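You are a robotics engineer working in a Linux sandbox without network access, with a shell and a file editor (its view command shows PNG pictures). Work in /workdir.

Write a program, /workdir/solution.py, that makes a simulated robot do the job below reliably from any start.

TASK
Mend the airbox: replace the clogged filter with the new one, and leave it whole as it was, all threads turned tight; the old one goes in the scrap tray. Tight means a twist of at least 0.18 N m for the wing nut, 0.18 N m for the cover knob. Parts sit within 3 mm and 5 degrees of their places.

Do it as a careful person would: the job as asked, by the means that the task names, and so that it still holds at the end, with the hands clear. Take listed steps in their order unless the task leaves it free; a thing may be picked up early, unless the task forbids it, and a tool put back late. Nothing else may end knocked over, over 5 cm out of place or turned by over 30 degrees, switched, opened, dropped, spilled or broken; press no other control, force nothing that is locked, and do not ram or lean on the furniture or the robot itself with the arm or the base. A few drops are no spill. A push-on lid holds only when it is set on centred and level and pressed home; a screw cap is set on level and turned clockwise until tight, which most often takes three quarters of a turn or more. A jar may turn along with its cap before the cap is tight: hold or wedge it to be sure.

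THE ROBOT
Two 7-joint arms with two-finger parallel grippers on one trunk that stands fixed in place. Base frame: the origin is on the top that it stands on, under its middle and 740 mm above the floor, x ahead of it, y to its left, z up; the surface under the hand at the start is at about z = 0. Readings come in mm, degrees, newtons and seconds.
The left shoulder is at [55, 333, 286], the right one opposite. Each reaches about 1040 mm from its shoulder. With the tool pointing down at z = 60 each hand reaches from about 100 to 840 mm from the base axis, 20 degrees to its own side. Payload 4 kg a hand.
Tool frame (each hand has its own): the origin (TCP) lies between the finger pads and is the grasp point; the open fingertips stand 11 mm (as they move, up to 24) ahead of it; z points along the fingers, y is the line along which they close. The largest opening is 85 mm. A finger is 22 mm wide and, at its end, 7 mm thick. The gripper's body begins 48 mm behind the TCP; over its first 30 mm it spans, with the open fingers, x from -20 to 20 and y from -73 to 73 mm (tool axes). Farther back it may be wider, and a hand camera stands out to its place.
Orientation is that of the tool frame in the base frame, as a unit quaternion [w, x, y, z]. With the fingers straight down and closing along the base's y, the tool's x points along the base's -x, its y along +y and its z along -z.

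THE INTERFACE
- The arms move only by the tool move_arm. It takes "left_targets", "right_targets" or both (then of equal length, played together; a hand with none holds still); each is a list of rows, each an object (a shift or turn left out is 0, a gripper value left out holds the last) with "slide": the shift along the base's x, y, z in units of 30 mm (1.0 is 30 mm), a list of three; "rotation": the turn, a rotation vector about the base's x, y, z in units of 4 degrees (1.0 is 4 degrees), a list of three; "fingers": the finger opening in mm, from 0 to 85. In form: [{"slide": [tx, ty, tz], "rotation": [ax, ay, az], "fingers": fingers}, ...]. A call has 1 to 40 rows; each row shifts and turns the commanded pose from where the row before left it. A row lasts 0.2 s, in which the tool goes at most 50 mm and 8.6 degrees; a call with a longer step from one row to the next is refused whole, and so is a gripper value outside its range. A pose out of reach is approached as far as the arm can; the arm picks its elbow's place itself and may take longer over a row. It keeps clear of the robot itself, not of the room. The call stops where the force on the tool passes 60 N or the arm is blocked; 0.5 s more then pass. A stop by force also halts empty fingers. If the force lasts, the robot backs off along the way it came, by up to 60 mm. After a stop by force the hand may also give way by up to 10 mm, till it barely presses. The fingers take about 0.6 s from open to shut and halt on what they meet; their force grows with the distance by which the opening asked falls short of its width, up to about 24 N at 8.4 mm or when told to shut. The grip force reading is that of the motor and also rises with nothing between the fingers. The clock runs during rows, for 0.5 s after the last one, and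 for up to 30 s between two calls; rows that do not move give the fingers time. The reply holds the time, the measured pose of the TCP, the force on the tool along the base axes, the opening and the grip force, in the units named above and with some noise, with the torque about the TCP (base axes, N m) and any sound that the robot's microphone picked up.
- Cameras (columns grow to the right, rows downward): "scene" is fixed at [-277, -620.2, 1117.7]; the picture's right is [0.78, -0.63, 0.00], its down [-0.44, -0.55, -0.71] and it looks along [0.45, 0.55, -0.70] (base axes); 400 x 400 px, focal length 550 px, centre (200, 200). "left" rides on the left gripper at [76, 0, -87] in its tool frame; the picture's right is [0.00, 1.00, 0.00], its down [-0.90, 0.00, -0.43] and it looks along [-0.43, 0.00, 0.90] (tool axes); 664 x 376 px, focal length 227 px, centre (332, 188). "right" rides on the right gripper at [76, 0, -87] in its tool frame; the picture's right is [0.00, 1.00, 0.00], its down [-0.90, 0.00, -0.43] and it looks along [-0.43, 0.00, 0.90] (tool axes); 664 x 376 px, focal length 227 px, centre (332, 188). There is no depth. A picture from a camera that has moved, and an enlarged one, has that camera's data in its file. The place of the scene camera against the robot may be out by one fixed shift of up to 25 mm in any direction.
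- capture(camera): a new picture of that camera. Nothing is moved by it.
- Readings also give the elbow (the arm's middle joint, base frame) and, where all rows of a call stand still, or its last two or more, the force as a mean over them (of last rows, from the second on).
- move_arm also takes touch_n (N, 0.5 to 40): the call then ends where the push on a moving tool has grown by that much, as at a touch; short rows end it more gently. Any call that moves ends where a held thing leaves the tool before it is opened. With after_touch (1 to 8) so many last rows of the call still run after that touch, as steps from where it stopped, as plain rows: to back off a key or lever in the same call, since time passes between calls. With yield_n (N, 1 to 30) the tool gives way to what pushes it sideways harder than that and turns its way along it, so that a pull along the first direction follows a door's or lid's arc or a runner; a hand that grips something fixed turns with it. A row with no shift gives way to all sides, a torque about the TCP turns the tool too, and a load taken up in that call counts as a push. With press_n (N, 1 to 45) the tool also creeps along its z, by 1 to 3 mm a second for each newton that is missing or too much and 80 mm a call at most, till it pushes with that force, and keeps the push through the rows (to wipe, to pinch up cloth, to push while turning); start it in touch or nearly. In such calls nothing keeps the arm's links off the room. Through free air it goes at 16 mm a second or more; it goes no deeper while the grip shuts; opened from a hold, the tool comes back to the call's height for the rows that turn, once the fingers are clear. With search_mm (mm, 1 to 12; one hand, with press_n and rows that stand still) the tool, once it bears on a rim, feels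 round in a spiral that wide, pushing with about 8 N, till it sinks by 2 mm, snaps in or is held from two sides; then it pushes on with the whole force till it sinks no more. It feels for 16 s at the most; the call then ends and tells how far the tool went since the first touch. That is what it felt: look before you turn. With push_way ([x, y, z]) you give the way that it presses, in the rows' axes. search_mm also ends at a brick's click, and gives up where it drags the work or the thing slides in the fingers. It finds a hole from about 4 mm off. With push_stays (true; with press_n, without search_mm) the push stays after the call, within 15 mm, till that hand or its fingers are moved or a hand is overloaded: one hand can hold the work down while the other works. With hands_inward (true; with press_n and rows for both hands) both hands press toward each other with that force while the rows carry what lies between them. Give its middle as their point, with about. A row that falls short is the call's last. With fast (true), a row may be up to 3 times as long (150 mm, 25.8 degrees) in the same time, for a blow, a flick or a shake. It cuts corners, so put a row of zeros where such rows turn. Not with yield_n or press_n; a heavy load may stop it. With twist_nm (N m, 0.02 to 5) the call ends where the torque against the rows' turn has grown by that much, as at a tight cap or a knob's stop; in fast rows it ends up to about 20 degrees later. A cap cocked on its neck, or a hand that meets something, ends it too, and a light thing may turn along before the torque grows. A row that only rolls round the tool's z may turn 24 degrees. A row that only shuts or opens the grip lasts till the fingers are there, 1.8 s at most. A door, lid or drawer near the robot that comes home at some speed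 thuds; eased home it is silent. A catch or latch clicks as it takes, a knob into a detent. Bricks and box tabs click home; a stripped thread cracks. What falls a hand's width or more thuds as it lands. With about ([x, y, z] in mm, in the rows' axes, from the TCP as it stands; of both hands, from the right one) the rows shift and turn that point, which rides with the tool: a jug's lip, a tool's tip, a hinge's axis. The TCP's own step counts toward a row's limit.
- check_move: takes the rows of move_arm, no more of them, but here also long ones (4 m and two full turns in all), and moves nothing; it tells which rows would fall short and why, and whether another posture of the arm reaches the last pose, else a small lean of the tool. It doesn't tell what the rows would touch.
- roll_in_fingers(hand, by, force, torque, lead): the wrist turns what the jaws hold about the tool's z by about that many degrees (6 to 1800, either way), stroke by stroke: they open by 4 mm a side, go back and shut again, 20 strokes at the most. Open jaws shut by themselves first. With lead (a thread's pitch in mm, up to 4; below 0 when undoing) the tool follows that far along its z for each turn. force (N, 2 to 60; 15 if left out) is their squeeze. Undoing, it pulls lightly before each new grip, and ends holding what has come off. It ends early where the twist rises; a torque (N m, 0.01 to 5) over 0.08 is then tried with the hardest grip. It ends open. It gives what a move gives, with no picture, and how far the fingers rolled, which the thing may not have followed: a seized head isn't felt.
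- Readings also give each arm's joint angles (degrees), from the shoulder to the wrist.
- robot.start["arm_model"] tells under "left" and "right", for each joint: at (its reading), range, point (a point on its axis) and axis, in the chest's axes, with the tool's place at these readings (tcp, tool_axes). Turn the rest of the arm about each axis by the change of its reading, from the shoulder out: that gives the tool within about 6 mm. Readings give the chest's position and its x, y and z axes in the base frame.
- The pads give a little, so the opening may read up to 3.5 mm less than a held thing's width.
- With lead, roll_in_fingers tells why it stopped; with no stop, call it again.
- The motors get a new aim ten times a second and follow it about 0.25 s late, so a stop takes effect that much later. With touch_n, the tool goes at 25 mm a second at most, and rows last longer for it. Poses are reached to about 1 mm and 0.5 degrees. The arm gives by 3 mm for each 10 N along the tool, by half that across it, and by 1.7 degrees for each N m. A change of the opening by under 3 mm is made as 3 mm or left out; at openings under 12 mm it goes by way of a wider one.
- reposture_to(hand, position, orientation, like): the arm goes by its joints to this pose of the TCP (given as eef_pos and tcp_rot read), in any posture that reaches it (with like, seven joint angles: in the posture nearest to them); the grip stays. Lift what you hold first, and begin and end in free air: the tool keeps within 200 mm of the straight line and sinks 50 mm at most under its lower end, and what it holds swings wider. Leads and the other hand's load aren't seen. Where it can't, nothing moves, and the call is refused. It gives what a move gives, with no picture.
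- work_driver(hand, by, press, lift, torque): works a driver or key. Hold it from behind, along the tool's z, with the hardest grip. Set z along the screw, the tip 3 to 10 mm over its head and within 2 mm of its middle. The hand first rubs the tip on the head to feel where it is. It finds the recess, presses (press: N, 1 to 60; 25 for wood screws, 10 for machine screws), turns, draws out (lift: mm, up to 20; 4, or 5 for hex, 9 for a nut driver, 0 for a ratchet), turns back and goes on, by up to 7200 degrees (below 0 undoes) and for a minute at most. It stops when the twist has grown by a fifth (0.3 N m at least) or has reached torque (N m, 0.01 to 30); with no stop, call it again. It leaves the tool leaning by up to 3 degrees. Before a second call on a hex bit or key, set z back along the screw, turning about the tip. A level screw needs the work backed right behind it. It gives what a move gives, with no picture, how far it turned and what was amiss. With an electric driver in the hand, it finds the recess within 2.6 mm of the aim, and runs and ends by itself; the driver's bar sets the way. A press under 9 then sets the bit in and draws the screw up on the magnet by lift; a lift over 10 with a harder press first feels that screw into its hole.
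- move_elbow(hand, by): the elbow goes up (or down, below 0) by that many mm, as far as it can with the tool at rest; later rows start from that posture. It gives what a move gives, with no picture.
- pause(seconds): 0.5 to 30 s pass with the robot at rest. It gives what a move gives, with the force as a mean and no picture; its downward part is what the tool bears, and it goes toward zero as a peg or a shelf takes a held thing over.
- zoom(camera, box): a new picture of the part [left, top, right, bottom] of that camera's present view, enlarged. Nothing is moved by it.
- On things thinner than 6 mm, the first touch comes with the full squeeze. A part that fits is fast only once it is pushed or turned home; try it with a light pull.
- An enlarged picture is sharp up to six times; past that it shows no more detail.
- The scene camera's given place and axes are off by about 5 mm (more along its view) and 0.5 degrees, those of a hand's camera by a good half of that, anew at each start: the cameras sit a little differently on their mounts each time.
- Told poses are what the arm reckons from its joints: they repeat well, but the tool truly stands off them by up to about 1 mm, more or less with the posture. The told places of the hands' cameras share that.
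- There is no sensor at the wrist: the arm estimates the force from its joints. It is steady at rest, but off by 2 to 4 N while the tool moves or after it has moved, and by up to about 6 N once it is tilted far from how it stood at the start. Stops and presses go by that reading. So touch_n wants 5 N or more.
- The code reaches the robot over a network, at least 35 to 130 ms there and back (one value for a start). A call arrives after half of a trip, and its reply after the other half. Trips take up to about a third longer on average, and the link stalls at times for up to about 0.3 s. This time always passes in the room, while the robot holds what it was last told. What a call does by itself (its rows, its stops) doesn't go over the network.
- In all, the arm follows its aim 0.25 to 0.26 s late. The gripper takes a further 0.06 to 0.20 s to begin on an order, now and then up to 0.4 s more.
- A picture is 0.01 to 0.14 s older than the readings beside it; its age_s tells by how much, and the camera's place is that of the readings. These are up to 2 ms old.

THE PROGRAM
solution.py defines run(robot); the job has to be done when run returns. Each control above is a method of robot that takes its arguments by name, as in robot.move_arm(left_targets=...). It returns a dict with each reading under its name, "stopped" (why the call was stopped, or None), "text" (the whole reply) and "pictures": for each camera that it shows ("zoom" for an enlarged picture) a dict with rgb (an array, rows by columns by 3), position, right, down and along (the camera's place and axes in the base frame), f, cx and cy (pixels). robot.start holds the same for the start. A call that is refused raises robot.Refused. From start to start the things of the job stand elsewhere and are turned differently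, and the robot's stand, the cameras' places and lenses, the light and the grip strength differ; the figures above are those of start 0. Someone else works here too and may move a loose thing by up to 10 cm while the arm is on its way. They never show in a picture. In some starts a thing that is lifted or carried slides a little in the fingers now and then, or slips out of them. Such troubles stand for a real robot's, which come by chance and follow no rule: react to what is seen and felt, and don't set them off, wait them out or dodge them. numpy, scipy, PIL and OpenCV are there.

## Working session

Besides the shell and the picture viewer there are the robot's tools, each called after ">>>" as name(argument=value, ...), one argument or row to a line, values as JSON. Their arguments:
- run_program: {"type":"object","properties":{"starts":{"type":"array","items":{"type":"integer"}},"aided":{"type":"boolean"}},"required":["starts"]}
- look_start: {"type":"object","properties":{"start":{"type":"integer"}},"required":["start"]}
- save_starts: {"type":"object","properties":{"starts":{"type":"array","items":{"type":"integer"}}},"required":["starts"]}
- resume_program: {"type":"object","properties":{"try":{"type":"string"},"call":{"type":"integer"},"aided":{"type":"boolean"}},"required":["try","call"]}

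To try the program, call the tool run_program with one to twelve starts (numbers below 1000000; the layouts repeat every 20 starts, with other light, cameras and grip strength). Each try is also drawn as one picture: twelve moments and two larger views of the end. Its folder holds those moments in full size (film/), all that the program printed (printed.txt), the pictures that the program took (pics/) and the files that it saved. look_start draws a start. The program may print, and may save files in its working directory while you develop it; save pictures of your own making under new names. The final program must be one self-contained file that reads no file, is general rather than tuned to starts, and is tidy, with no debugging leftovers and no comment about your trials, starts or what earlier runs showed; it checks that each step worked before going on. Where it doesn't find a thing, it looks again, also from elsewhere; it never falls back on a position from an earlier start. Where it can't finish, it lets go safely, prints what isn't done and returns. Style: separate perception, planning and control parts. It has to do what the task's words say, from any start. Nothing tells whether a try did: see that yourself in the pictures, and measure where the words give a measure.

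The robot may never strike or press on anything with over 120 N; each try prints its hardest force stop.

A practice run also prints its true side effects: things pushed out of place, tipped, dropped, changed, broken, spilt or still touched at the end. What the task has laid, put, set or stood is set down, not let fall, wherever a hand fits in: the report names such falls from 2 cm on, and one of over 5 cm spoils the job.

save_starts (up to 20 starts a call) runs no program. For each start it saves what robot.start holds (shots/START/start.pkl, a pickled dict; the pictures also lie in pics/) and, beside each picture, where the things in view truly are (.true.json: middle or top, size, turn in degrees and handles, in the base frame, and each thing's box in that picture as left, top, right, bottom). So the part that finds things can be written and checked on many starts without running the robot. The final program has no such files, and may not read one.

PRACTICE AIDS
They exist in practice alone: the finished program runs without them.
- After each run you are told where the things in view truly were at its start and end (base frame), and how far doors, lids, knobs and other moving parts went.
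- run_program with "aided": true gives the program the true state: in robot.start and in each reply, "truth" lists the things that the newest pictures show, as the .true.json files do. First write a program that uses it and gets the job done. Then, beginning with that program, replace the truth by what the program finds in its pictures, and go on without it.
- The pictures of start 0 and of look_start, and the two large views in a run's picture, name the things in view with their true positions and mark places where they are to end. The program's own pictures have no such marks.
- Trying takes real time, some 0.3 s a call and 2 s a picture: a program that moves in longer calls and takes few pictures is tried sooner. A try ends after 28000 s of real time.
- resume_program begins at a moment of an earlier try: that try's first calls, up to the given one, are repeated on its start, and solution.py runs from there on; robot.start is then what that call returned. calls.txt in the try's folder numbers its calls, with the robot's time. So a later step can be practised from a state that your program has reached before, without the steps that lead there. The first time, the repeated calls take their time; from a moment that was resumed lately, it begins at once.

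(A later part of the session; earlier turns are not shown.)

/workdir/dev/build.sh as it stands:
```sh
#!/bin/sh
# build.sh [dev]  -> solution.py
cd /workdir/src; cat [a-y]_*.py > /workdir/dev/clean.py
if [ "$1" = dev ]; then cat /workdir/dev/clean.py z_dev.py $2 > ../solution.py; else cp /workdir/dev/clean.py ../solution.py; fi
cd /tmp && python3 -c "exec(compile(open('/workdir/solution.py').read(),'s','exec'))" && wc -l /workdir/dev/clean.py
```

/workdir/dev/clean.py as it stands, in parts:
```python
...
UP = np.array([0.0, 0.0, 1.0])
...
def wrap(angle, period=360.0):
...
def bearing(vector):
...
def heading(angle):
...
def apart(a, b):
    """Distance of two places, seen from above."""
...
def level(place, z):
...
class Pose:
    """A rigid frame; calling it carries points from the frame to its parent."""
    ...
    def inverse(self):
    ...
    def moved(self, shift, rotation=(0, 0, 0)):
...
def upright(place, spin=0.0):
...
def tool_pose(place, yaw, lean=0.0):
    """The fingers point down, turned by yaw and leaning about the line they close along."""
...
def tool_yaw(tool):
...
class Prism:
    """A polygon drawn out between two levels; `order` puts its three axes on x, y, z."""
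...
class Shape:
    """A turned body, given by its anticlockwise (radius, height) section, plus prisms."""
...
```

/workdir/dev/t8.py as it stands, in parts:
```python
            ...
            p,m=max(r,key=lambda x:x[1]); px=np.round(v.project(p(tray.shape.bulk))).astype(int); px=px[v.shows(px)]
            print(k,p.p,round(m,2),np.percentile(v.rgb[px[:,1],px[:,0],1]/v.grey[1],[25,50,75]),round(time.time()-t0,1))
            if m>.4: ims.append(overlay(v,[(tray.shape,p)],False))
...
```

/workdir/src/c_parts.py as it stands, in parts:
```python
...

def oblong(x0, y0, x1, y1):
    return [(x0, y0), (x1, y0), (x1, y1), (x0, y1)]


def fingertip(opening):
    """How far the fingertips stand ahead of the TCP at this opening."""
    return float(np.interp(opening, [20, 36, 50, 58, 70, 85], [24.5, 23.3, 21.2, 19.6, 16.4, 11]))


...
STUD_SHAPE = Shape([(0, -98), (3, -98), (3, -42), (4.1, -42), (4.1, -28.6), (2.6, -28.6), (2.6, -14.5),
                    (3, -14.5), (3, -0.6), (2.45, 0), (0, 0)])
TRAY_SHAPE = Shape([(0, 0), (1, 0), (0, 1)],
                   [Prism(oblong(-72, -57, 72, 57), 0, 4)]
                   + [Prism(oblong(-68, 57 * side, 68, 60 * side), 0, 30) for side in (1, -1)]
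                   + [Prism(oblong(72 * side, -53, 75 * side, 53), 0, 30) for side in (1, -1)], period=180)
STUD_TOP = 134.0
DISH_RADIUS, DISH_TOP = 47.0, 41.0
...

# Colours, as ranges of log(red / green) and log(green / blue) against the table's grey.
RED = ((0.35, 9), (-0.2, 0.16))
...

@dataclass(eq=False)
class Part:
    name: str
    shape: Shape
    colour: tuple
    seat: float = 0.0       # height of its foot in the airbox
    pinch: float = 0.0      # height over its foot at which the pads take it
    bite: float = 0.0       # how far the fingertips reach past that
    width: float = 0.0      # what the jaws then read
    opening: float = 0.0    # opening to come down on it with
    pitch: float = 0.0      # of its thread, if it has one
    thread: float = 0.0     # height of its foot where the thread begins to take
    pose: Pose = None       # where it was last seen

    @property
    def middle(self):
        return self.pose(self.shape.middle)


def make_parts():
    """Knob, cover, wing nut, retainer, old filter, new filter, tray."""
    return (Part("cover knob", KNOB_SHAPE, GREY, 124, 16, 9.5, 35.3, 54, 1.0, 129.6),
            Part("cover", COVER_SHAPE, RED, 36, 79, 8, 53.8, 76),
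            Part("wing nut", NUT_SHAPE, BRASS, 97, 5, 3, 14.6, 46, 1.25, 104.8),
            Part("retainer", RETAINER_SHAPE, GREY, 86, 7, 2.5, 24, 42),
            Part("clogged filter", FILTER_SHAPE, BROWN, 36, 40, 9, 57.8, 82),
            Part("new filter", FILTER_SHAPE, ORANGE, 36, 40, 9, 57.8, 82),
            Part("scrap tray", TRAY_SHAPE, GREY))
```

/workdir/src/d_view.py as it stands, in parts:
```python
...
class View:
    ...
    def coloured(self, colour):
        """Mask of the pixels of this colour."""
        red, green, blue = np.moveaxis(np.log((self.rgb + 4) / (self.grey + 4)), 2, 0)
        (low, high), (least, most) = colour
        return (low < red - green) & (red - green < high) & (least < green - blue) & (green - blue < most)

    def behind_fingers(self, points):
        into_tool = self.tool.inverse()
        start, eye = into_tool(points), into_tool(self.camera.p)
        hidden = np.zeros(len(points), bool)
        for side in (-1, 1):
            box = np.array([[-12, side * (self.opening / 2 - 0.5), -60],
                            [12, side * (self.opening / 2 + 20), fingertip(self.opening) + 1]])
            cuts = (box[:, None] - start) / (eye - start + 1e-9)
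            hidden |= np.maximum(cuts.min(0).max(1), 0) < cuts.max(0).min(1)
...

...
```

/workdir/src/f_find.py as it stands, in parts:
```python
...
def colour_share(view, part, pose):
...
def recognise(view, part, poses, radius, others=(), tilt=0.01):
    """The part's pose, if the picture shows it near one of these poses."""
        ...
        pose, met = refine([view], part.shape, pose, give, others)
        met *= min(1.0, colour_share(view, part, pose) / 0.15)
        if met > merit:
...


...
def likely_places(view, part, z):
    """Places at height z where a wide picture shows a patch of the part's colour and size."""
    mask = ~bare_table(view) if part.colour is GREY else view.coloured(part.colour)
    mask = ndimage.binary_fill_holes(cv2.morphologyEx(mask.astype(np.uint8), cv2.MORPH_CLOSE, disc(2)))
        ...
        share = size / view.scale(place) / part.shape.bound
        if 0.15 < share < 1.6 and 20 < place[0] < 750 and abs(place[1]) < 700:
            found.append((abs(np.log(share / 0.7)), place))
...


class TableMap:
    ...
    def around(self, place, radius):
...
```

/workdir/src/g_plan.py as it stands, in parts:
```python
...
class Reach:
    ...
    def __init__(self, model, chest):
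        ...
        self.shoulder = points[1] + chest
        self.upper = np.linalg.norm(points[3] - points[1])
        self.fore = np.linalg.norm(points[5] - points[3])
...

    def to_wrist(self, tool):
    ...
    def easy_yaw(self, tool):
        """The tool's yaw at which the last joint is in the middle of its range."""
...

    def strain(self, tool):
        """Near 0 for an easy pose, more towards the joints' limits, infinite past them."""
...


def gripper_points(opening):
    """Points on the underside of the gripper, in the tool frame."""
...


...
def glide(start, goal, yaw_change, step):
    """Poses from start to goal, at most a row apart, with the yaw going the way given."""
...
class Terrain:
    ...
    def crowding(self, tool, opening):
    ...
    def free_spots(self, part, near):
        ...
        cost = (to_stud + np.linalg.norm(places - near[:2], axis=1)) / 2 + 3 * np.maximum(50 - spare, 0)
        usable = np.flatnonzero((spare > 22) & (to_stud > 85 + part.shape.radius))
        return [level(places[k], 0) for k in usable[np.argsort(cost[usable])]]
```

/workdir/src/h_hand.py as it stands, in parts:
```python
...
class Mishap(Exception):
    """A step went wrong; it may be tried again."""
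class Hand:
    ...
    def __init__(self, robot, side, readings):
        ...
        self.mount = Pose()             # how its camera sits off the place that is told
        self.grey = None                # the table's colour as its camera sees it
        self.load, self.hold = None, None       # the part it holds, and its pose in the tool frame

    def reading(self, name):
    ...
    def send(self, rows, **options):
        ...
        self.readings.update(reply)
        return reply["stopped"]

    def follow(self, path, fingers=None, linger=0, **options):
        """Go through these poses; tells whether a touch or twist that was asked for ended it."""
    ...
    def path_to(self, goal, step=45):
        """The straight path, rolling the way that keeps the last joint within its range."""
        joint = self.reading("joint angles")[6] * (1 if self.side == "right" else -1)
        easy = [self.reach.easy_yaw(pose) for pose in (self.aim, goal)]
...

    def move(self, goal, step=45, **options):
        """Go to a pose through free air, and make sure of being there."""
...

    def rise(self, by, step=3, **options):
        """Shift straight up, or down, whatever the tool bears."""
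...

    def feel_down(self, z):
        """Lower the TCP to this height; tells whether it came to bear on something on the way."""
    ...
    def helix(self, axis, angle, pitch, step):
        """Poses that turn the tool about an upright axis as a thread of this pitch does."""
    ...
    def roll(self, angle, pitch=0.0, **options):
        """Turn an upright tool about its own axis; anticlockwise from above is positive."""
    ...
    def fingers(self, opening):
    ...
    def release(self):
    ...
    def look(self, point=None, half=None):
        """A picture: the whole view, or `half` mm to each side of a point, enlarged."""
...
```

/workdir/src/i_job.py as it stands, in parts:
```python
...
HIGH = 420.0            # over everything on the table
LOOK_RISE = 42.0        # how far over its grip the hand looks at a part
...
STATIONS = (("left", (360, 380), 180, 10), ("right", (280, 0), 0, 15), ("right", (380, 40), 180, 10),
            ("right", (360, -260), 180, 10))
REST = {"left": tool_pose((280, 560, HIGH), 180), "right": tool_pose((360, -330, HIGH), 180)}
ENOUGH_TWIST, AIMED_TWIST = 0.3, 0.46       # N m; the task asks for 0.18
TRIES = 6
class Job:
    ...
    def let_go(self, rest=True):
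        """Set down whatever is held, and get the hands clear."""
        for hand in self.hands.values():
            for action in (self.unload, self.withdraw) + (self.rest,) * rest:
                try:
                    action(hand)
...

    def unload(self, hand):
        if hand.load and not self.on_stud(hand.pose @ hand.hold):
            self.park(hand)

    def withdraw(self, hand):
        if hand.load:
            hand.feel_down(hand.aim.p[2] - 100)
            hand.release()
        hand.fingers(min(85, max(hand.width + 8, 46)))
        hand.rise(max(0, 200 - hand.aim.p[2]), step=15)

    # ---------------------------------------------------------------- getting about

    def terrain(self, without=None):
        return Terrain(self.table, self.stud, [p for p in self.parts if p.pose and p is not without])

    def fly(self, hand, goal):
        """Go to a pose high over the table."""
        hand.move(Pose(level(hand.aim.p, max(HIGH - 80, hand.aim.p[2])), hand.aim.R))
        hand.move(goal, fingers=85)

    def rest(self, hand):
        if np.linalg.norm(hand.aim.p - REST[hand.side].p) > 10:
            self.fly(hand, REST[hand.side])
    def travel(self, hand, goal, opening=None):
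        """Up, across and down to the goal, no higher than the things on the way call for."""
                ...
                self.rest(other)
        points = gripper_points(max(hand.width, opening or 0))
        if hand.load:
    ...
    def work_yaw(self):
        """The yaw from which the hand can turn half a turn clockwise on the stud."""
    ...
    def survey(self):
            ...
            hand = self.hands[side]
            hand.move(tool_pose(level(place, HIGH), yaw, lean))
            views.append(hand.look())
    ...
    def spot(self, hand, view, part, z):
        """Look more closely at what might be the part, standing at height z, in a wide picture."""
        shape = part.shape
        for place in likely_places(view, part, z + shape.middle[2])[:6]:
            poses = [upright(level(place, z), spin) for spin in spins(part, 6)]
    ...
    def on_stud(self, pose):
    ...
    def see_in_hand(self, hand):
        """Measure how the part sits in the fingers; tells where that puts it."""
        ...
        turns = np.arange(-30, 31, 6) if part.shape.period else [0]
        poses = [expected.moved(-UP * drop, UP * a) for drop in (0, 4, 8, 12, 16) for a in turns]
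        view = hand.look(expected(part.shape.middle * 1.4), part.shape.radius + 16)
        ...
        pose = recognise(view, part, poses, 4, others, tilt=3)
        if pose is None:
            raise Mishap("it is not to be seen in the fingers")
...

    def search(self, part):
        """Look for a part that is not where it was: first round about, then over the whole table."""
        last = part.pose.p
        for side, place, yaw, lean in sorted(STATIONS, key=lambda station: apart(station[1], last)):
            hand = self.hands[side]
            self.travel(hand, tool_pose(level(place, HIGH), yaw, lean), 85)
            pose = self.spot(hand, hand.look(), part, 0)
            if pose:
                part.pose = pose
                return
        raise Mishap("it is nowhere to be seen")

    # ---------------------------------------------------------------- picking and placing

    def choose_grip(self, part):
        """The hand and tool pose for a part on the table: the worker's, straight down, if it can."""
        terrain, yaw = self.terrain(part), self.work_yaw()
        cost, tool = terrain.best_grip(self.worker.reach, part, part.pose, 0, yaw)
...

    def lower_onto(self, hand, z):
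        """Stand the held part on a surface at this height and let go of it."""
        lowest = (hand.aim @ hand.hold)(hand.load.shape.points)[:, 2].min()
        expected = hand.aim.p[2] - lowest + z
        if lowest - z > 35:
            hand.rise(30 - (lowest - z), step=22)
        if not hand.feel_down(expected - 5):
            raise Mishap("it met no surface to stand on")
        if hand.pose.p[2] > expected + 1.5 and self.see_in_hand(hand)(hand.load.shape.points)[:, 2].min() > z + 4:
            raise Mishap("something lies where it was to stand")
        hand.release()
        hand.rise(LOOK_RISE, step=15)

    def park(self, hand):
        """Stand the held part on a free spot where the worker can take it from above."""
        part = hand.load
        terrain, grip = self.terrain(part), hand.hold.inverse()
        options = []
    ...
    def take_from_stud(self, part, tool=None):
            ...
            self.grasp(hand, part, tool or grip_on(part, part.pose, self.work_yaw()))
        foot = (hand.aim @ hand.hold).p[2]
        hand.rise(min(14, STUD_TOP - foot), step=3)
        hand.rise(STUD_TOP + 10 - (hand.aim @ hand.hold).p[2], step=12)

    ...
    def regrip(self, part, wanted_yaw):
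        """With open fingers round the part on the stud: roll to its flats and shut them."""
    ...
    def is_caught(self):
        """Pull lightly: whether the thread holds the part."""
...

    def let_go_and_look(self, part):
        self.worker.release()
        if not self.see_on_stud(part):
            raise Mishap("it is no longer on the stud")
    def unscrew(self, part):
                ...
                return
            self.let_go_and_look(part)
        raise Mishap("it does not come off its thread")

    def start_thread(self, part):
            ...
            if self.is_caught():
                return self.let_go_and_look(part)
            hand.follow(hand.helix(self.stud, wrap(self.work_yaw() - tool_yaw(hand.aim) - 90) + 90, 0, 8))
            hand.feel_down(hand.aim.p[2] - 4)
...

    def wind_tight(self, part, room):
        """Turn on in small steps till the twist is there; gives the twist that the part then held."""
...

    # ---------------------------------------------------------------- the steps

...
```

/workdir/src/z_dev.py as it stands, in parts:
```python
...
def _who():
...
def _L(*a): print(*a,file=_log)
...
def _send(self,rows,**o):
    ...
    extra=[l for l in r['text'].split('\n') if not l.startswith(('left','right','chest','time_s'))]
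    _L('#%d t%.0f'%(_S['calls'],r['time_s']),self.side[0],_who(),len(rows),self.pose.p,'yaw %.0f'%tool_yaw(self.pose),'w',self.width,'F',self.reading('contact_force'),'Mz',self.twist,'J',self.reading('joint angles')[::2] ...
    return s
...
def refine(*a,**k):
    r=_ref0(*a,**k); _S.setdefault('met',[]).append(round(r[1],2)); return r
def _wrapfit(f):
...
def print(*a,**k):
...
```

```bash
cd /workdir; python3 - <<'E'
p='src/c_parts.py'; s=open(p).read()
a=s.index("TRAY_SHAPE ="); b=s.index("STUD_TOP =")
s=s[:a]+'''TRAY_SHAPE = Shape([(0, 0), (1, 0), (0, 1)],
                   [Prism([(75, -53), (75, 53), (68, 60), (-68, 60), (-75, 53), (-75, -53), (-68, -60),
                           (68, -60)], 28, 30)], period=180)
'''+s[b:]
a=s.index("def oblong"); b=s.index("def fingertip"); s=s[:a]+s[b:]
a=s.index("# Colours, as"); b=s.index("@dataclass(eq=False)")
s=s[:a]+'''
@dataclass(eq=False)
class Colour:
    """A colour, measured against the table's grey."""
    redness: tuple          # range of log(red / green)
    yellowness: tuple       # range of log(green / blue)
    light: float = 0.0      # least brightness
    share: float = 0.15     # of a part's pixels that show it


RED = Colour((0.35, 9), (-0.2, 0.16))
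ORANGE = Colour((0.25, 9), (0.17, 9))
BRASS = Colour((-0.1, 0.24), (0.17, 9))
BROWN = Colour((0.07, 0.26), (0.04, 0.22))
GREY = Colour((-0.15, 0.15), (-0.15, 0.15))
PALE = Colour((-0.15, 0.15), (-0.15, 0.15), light=0.9, share=0.6)


'''+s[b:]
s=s.replace("colour: tuple","colour: Colour").replace("TRAY_SHAPE, GREY","TRAY_SHAPE, PALE")
open(p,'w').write(s)
p='src/d_view.py'; s=open(p).read()
a=s.index("        (low, high), (least, most) = colour"); b=s.index("    def behind_fingers")
s=s[:a]+'''        mask = np.exp(green) > colour.light
        for value, (low, high) in ((red - green, colour.redness), (green - blue, colour.yellowness)):
            mask &= (low < value) & (value < high)
        return mask

'''+s[b:]
open(p,'w').write(s)
p='src/f_find.py'; s=open(p).read()
s=s.replace("colour_share(view, part, pose) / 0.15)","colour_share(view, part, pose) / part.colour.share)")
s=s.replace("if part.colour is GREY else","if part.colour in (GREY, PALE) else")
open(p,'w').write(s)
E
dev/build.sh dev; cd dev; sed -i 's/round(time.time()-t0,1))/round(colour_share(v,tray,p),2))/' t8.py; python3 t8.py; cat > t9.py <<'E'
from vt import *
import json
for k in range(20):
    d=pickle.load(open(f'/workdir/shots/{k}/start.pkl','rb')); out=[]
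    for cam in ('scene','left','right'):
        p=d['pictures'][cam]; T=json.load(open(f'/workdir/shots/{k}/pics/000_{cam}.true.json'))['things']
        t=[x for x in T if x['name']=='scrap tray']
        if not t: continue
        c=np.array(t[0].get('top') or t[0]['centre'],float)
        def g(P):
            q=P-np.array(p['position']); z=q@np.array(p['along']); u=(p['f']*(q@np.array(p['right']))/z+p['cx']).astype(int); v=(p['f']*(q@np.array(p['down']))/z+p['cy']).astype(int)
            ok=(u>=0)&(v>=0)&(u<p['rgb'].shape[1])&(v<p['rgb'].shape[0]); return np.median(p['rgb'][v[ok],u[ok],1])
        out.append((cam,round(g(c+np.mgrid[-25:25:5,-25:25:5,0:1].reshape(3,-1).T)/g(np.mgrid[120:460:10,-400:400:10,0:1].reshape(3,-1).T),2)))
    print(k,[(a,float(b)) for a,b in out])
E
python3 t9.py
```

```text
1375 /workdir/dev/clean.py
[5552, 404, 1704, 2768, 7484, 7484, 529] 276
0 [249.64 187.13   0.99] 0.33 [0.22 0.48 0.73] 0.05
1 [476.26 588.73   1.49] 0.15 [0.92 0.95 0.98] 0.88
1 [ 43.2  339.73   0.92] 0.26 [0.86 0.96 1.15] 0.6
1 [110.35  52.36   0.97] 0.2 [0.19 0.27 0.53] 0.0
1 [137.25 276.88   2.61] 0.08 [0.56 0.79 0.92] 0.19
1 [ 267.56 -329.75    0.38] 0.49 [1.29 1.41 1.51] 0.84
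1 [ 270.03 -334.64   -2.34] 0.64 [1.11 1.43 1.56] 0.79
2 [160.35  70.95  -0.14] 0.14 [0.26 0.74 0.9 ] 0.26
2 [207.48  66.17   0.38] 0.35 [0.37 0.76 0.87] 0.22
3 [ 321.37 -283.31   -2.26] 0.43 [0.95 1.29 1.42] 0.75
4 [207.05 184.22  -0.15] 0.28 [0.24 0.5  0.78] 0.05
5 [ 356.1  -224.67   -7.51] 0.41 [0.99 1.3  1.43] 0.87
6 [ 124.31 -136.31   -1.33] 0.29 [1.02 1.2  1.41] 0.91
7 [203.62 -30.59  -1.53] 0.2 [0.18 0.34 0.68] 0.01
7 [204.4   65.55   1.76] 0.31 [0.34 0.67 0.8 ] 0.13
0 [('scene', 1.06), ('left', 1.43), ('right', 1.46)]
1 [('scene', 1.0), ('left', nan), ('right', 1.6)]
2 [('scene', 1.36), ('left', nan), ('right', 1.54)]
3 [('scene', 1.19), ('left', 1.44), ('right', 1.53)]
4 [('scene', 1.28), ('left', nan), ('right', 1.52)]
5 [('scene', 1.21), ('left', nan), ('right', 1.43)]
6 [('scene', 1.46), ('left', nan), ('right', nan)]
7 [('scene', 1.33), ('left', 1.44), ('right', 1.59)]
8 [('scene', 1.48), ('left', 1.46), ('right', 1.59)]
9 [('scene', 1.35), ('left', 1.43), ('right', 1.55)]
10 [('scene', 1.38), ('left', nan), ('right', 1.52)]
11 [('scene', 0.65), ('left', nan), ('right', 1.43)]
12 [('scene', 1.31), ('left', 1.44), ('right', 1.46)]
13 [('scene', 1.37), ('left', 1.43), ('right', 1.54)]
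14 [('scene', 1.18), ('left', 1.45), ('right', 1.48)]
15 [('scene', 1.39), ('left', nan), ('right', 1.58)]
16 [('scene', 1.28), ('left', 1.53), ('right', 1.53)]
17 [('scene', 1.31), ('left', nan), ('right', nan)]
18 [('scene', 1.07), ('left', 1.44), ('right', 1.58)]
19 [('scene', 1.33), ('left', nan), ('right', 1.45)]
numpy/_core/fromnumeric.py:3860: RuntimeWarning: Mean of empty slice.
  return _methods._mean(a, axis=axis, dtype=dtype,
numpy/_core/_methods.py:144: RuntimeWarning: invalid value encountered in scalar divide
  ret = ret.dtype.type(ret / rcount)
```

```bash
cd /workdir; python3 - <<'E'
import pickle
for k in range(20):
    d=pickle.load(open(f'/workdir/shots/{k}/start.pkl','rb'))
    print(k,d['left_eef_pos'],d['left_tcp_rot'],[round(a) for a in d['left_joint angles']],d['right_eef_pos'],[round(a) for a in d['right_joint angles']])
E
```

```text
0 [420.4, 344.4, 409.2] [0.0, -0.001, 1.0, 0.001] [-58, 24, -86, 79, 25, 98, 155] [459.9, -3.3, 397.1] [37, 30, -4, 51, 2, 100, 140]
1 [411.3, 355.3, 360.4] [0.001, -0.001, 1.0, -0.001] [111, -31, 80, 93, 31, 93, 148] [374.1, -41.2, 408.6] [44, 16, 3, 70, -1, 95, 138]
2 [543.2, -15.2, 328.6] [0.0, -0.001, 1.0, 0.0] [33, 42, -8, 40, 6, 97, 142] [329.5, -320.6, 428.2] [93, -24, 57, 91, 21, 102, 146]
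3 [371.1, 271.1, 386.9] [0.0, 0.0, 1.0, 0.0] [109, -19, 76, 93, 18, 92, 146] [375.7, -21.7, 399.4] [44, 18, 0, 68, 0, 94, 136]
4 [440.0, 494.9, 360.8] [0.002, -0.002, 1.0, 0.0] [5, 15, 39, 82, -10, 86, -146] [375.8, 17.1, 302.1] [49, 22, 2, 79, -1, 78, 133]
5 [403.9, 479.4, 402.1] [0.0, -0.001, 1.0, 0.0] [-7, 8, 20, 80, -3, 92, -153] [373.3, 50.0, 347.9] [52, 25, 3, 67, -1, 88, 131]
6 [352.4, 495.0, 351.1] [0.001, 0.0, 1.0, 0.0] [-9, 3, 22, 96, -1, 82, -149] [370.0, 66.1, 419.6] [53, 28, 3, 49, -2, 103, 129]
7 [362.9, 98.6, 361.1] [0.002, 0.0, 1.0, 0.0] [19, 10, -23, 86, 4, 84, 138] [322.0, -193.3, 405.7] [32, -3, 5, 91, 0, 92, 152]
8 [369.4, 71.2, 366.5] [0.0, 0.0, 1.0, 0.0] [23, 14, -22, 81, 5, 86, 135] [326.1, -187.7, 431.0] [32, -2, 4, 85, 0, 96, 152]
9 [364.8, 93.2, 366.0] [0.0, -0.001, 1.0, 0.001] [25, 11, -16, 84, 3, 86, 139] [411.2, -205.4, 387.2] [-30, 18, -68, 82, 17, 91, 143]
10 [414.1, 444.3, 409.5] [0.0, 0.0, 1.0, 0.0] [30, 11, 61, 80, -10, 94, -150] [375.8, -16.0, 301.7] [43, 19, -2, 84, 1, 77, 135]
11 [452.4, 491.2, 339.3] [0.0, -0.001, 1.0, 0.001] [10, 18, 46, 83, -13, 84, -144] [375.4, 16.9, 301.8] [49, 22, 2, 79, -1, 78, 133]
12 [333.1, 316.0, 381.8] [0.0, 0.0, 1.0, 0.001] [86, -20, 59, 99, 17, 91, 152] [375.4, 19.0, 302.2] [49, 23, 2, 79, -1, 78, 133]
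13 [427.5, 335.7, 380.3] [0.001, -0.001, 1.0, 0.0] [61, 18, 85, 87, -18, 91, -157] [369.8, -68.5, 426.4] [42, 13, 2, 70, 0, 97, 141]
14 [357.9, 118.0, 411.7] [0.001, -0.001, 1.0, 0.001] [27, 8, -10, 79, 1, 93, 143] [334.2, -171.5, 421.7] [21, 1, -9, 85, 0, 94, 150]
15 [412.5, 354.1, 399.5] [0.001, -0.001, 1.0, 0.0] [113, -31, 78, 86, 30, 100, 149] [372.0, -57.2, 335.3] [34, 15, -10, 84, 2, 81, 136]
16 [337.4, 166.3, 419.0] [0.0, 0.0, 1.0, 0.0] [22, 1, -9, 84, 0, 94, 150] [429.8, -163.2, 335.2] [-10, 19, -47, 85, 14, 82, 142]
17 [426.8, 473.4, 373.5] [0.0, 0.0, 1.0, 0.0] [24, 16, 62, 84, -14, 89, -143] [371.3, 60.0, 302.6] [53, 26, 3, 73, -1, 81, 130]
18 [307.4, 217.3, 403.2] [0.0, -0.001, 1.0, 0.0] [41, -6, 14, 95, 2, 92, 153] [365.0, -90.9, 388.9] [32, 10, -7, 80, 1, 90, 141]
19 [500.0, 473.7, 322.7] [0.0, 0.0, 1.0, 0.0] [17, 27, 57, 79, -23, 86, -141] [375.2, -26.0, 352.1] [43, 17, -2, 78, 0, 85, 136]
```

```bash
cd /workdir; python3 - <<'E'
def sub(p,*pairs):
    s=open(p).read()
    for a,b in pairs:
        if isinstance(a,tuple):
            i=s.index(a[0]); j=s.index(a[1],i); s=s[:i]+b+s[j:]
        else:
            assert s.count(a)==1,(a,s.count(a)); s=s.replace(a,b)
    open(p,'w').write(s)
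open('dev/ed.py','w').write('''def sub(p,*pairs):
    p='/workdir/src/'+p; s=open(p).read()
    for a,b in pairs:
        if isinstance(a,tuple):
            i=s.index(a[0]); j=s.index(a[1],i) if a[1] else len(s); s=s[:i]+b+s[j:]
        else:
            assert s.count(a)==1,(a,s.count(a)); s=s.replace(a,b)
    open(p,'w').write(s)
''')
E
cd dev; python3 - <<'E'
from ed import sub
sub('c_parts.py',("light=0.9, share=0.6","light=1.1, share=0.45"))
sub('f_find.py',("if part.colour in (GREY, PALE) else","if part.colour is GREY else"),("20 < place[0] < 750","-90 < place[0] < 750"))
sub('g_plan.py',(("    def strain(self","def gripper_points"),'''    def posture(self, tool):
        """The joint angles with the whole arm in one upright plane; None out of reach."""
        span = self.to_wrist(tool)
        length = np.linalg.norm(span)
        if not 275 < length < self.upper + self.fore - 35:
            return None
        rise = np.degrees(np.arcsin(span[2] / length))
        shoulder, wrist = (np.degrees(np.arccos((near ** 2 + length ** 2 - far ** 2) / (2 * near * length)))
                           for near, far in ((self.upper, self.fore), (self.fore, self.upper)))
        forearm = heading(bearing(span)) * np.cos(np.radians(rise - wrist)) + UP * np.sin(np.radians(rise - wrist))
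        bend = np.degrees(np.arccos(np.clip(forearm @ tool.axis, -1, 1)))
        twist = wrap(tool_yaw(tool) - self.easy_yaw(tool))
        return [self.sense * bearing(span), 90 - rise - shoulder, 0, shoulder + wrist, 0, bend, self.sense * twist]

    def strain(self, tool):
        """Near 0 for an easy pose, more towards the joints' limits, infinite past them."""
        joints = self.posture(tool)
        if joints is None or joints[5] > 112:
            return np.inf
        stretch = np.linalg.norm(self.to_wrist(tool)) - 480
        return (stretch / 190) ** 6 + (joints[5] / 105) ** 8 + (joints[6] / 130) ** 6


'''),
("        self.upper =","        self.sense = np.sign(model[\"axis\"][0][2])      # the two arms count their joints opposite ways\n        self.upper ="),
("        usable = np.flatnonzero((spare > 22) & (to_stud > 85 + part.shape.radius))","        usable = np.flatnonzero((spare > 22) & (to_stud > 85 + part.shape.radius) & (places[:, 0] > 170))"))
sub('h_hand.py',('* (1 if self.side == "right" else -1)','* self.reach.sense'),
("    def rise(self, by",'''    def swing(self, goal):
        """Go to a pose by the joints, which also sets the elbow upright; for free air only."""
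        self.readings.update(self.robot.reposture_to(
            hand=self.side, position=goal.p.tolist(), like=[float(a) for a in self.reach.posture(goal)],
            orientation=np.roll(Rotation.from_matrix(goal.R).as_quat(), 1).tolist()))
        self.aim = self.pose

    @property
    def is_contorted(self):
        return abs(self.reading("joint angles")[0] - self.reach.sense * bearing(self.reach.to_wrist(self.pose))) > 70

    def rise(self, by'''),
("        self.grey = None  ","        self.lens = None                # its camera's pose on the tool, focal length, centre and size\n        self.grey = None  "))
sub('i_job.py',
(("    def unload(self","    # ---------------------------------------------------------------- getting about"),'''    def unload(self, hand):
        if hand.load and self.on_stud(hand.pose @ hand.hold):
            if hand.load.pitch and self.is_caught():
                return hand.release()
            self.lift_off_stud()
        if hand.load:
            self.park(hand)

    def withdraw(self, hand):
        if hand.load:
            hand.feel_down(0)
            hand.release()
        hand.fingers(min(85, max(hand.width + 8, 46)))
        hand.rise(max(0, 200 - hand.aim.p[2]), step=15)

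'''),
(("    def fly(self","    def rest("),'''    def fly(self, hand, goal):
        """Go to a pose high over the table."""
        hand.follow([hand.aim] + glide(hand.aim, Pose(level(hand.aim.p, max(HIGH - 50, hand.aim.p[2])), hand.aim.R),
                                       0, 45), fingers=85)
        hand.swing(goal)

'''),
("        points = gripper_points(max(hand.width","""        if hand.is_contorted and not hand.load:
            self.fly(hand, tool_pose((330, hand.reach.shoulder[1] / 4, HIGH - 50), tool_yaw(goal)))
        points = gripper_points(max(hand.width"""),
("""        for hand in self.hands.values():
            hand.move(Pose(level(hand.aim.p, HIGH), hand.aim.R), fingers=85)
""",""),
("hand.move(tool_pose(level(place, HIGH), yaw, lean))","self.fly(hand, tool_pose(level(place, HIGH), yaw, lean))"),
("""        for hand in self.hands.values():
            table.heights[table.around(hand.reach.shoulder, 55)] = table.CEILING
""","""        for post in [hand.reach.shoulder for hand in self.hands.values()] + [np.zeros(3)]:
            table.heights[table.around(post, 58)] = HIGH
"""),
("        for place in likely_places(view, part, z + shape.middle[2])[:6]:","""        places = likely_places(view, part, z + shape.middle[2])[:8]
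        if part.pose:
            places.sort(key=lambda place: apart(place, part.pose.p))
        for place in places:"""),
(("        poses = [expected.moved(-UP * drop","        if pose is None:"),'''        view = hand.look(expected(part.shape.middle * 1.4), part.shape.radius + 20)
        others = [(STUD_SHAPE, Pose(self.stud))]
        pinch = Pose(expected(UP * part.pinch))
        for pivots in ((0,), (-8, 8, -16, 16), (-24, 24, -32, 32)):
            swung = [pinch.moved(0, tool.R[:, 1] * a) @ pinch.inverse() @ expected for a in pivots]
            poses = [pose.moved(-UP * drop, pose.axis * a) for pose in swung for drop in (0, 5, 10, 15) for a in turns]
            pose = recognise(view, part, poses, 4, others, tilt=3)
            if pose:
                break
'''),
(("    def search(self","    # ---------------------------------------------------------------- picking"),'''    def search(self, part):
        """Look for a part that is not where it was: first round about, then over the whole table."""
        last = part.pose.p
        near = [(hand, tool) for hand in self.hands.values() for turned in (90, -90)
                for tool in [tool_pose(level(last, 260), hand.reach.easy_yaw(tool_pose(last, 0)) + turned)]
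                if hand.reach.strain(tool) < 3 and self.terrain(part).crowding(tool, 85) < 4][:2]
        far = [(self.hands[side], tool_pose(level(place, HIGH), yaw, lean))
               for side, place, yaw, lean in sorted(STATIONS, key=lambda station: apart(station[1], last))]
        for hand, tool in near + far:
            self.travel(hand, tool, 85)
            pose = self.spot(hand, hand.look(), part, 0)
            if pose:
                part.pose = pose
                return
        raise Mishap("it is nowhere to be seen")

'''),
(("    def lower_onto(self","    def park("),'''    def lower_onto(self, hand, z):
        """Stand the held part on a surface at this height and let go of it."""
        points = hand.load.shape.points
        hand.rise(min(0, z + 30 - (hand.aim @ hand.hold)(points)[:, 2].min()), step=22)
        for _ in range(3):
            pose = self.see_in_hand(hand)
            if pose.tilt > 2.5:
                hand.move(upright(pose.p + UP * 5, pose.spin) @ hand.hold.inverse(), step=10)
            if not hand.feel_down(hand.aim.p[2] - (hand.aim @ hand.hold)(points)[:, 2].min() + z - 12):
                raise Mishap("it met no surface to stand on")
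            if abs((hand.pose @ hand.hold)(points)[:, 2].min() - z) < (2.5 if hand is self.worker else 9):
                hand.release()
                return hand.rise(LOOK_RISE, step=15)
            hand.rise(8)
        raise Mishap("something lies where it was to stand")

'''),
("""        foot = (hand.aim @ hand.hold).p[2]
        hand.rise(min(14, STUD_TOP - foot), step=3)
""","""        self.lift_off_stud()

    def lift_off_stud(self):
        hand = self.worker
        hand.rise(np.clip(STUD_TOP - (hand.aim @ hand.hold).p[2], 0, 14), step=3)
"""),
(("    def wind_tight(self","    # ---------------------------------------------------------------- the steps"),'''    def wind_tight(self, part):
        """Turn on for half a turn at most, till the twist is there; gives the twist that it then held."""
        hand = self.worker
        start, shut, twists = tool_yaw(hand.aim), hand.width, [0.0]
        while wrap(start - tool_yaw(hand.aim) - 90) < 85:
            if twists[-1] < AIMED_TWIST / 2:
                left = 90 - wrap(start - tool_yaw(hand.aim) - 90)
                hand.follow(hand.helix(hand.aim.p, -left, part.pitch, 3), twist_nm=0.3)
            else:
                hand.follow(hand.helix(hand.aim.p, -4, part.pitch, 4), linger=2)
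            twists.append(hand.twist)
            if np.mean(twists[-2:]) > AIMED_TWIST or hand.width > shut + 0.7:
                break
        hand.release()
        return twists[-1] - hand.twist

    def tighten(self, part):
        """Run the part down its thread, and turn it till it has twice held enough twist."""
        hand, held = self.worker, []
        for _ in range(30):
            self.regrip(part, self.work_yaw())
            if part.pose.p[2] - part.seat > part.pitch:
                hand.roll(-180, part.pitch, twist_nm=0.5)
                hand.release()
            else:
                held.append(self.wind_tight(part))
            self.check_on_stud(part)
            if len(held) > 1 and min(held[-2:]) >= ENOUGH_TWIST and part.pose.p[2] < part.seat + 1.5:
                print(f"The {part.name} holds {held[-1]:.2f} N m.")
                return
        raise Mishap("it does not get tight")

'''),
("""    def let_go_and_look(self, part):
        self.worker.release()
""","""    def check_on_stud(self, part):
"""),
("""                return
            self.let_go_and_look(part)
""","""                return
            hand.release()
            self.check_on_stud(part)
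"""),
("""                return self.let_go_and_look(part)
""","""                hand.release()
                return self.check_on_stud(part)
"""),
("ENOUGH_TWIST, AIMED_TWIST = 0.3, 0.46","ENOUGH_TWIST, AIMED_TWIST = 0.28, 0.5"),
)
sub('z_dev.py',("self.reading('joint angles')[::2].round(),","self.reading('joint angles').round(),'E',self.reading('elbow').round(),"),("round(r[1],2)","round(float(r[1]),2)"),
("""            return rep
""","""            if k=='reposture_to':
                _S['calls']=_S.get('calls',0)+1; h=kw['hand']; _L('#%d t%.0f'%(_S['calls'],rep['time_s']),h[0],_who(),rep[h+'_eef_pos'],'J',rep[h+'_joint angles'],'like',np.round(kw['like']),' | '.join(l for l in rep['text'].split('\\n') if not l.startswith(('left','right','chest','time_s'))))
            return rep
"""))
E
cd ..; dev/build.sh dev
```

```text
1422 /workdir/dev/clean.py
```

```bash
cd /workdir/dev; python3 - <<'E'
from ed import sub
sub('i_job.py',(("        hand.follow([hand.aim] + glide","        hand.swing(goal)"),"        hand.rise(max(0, HIGH - 50 - hand.aim.p[2]), step=45, fingers=85)\n"))
E
cd ..; dev/build.sh dev; df -h /workdir | tail -1
```

```text
1421 /workdir/dev/clean.py
/dev/vda        252G  2.4G   79G   3% /
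```

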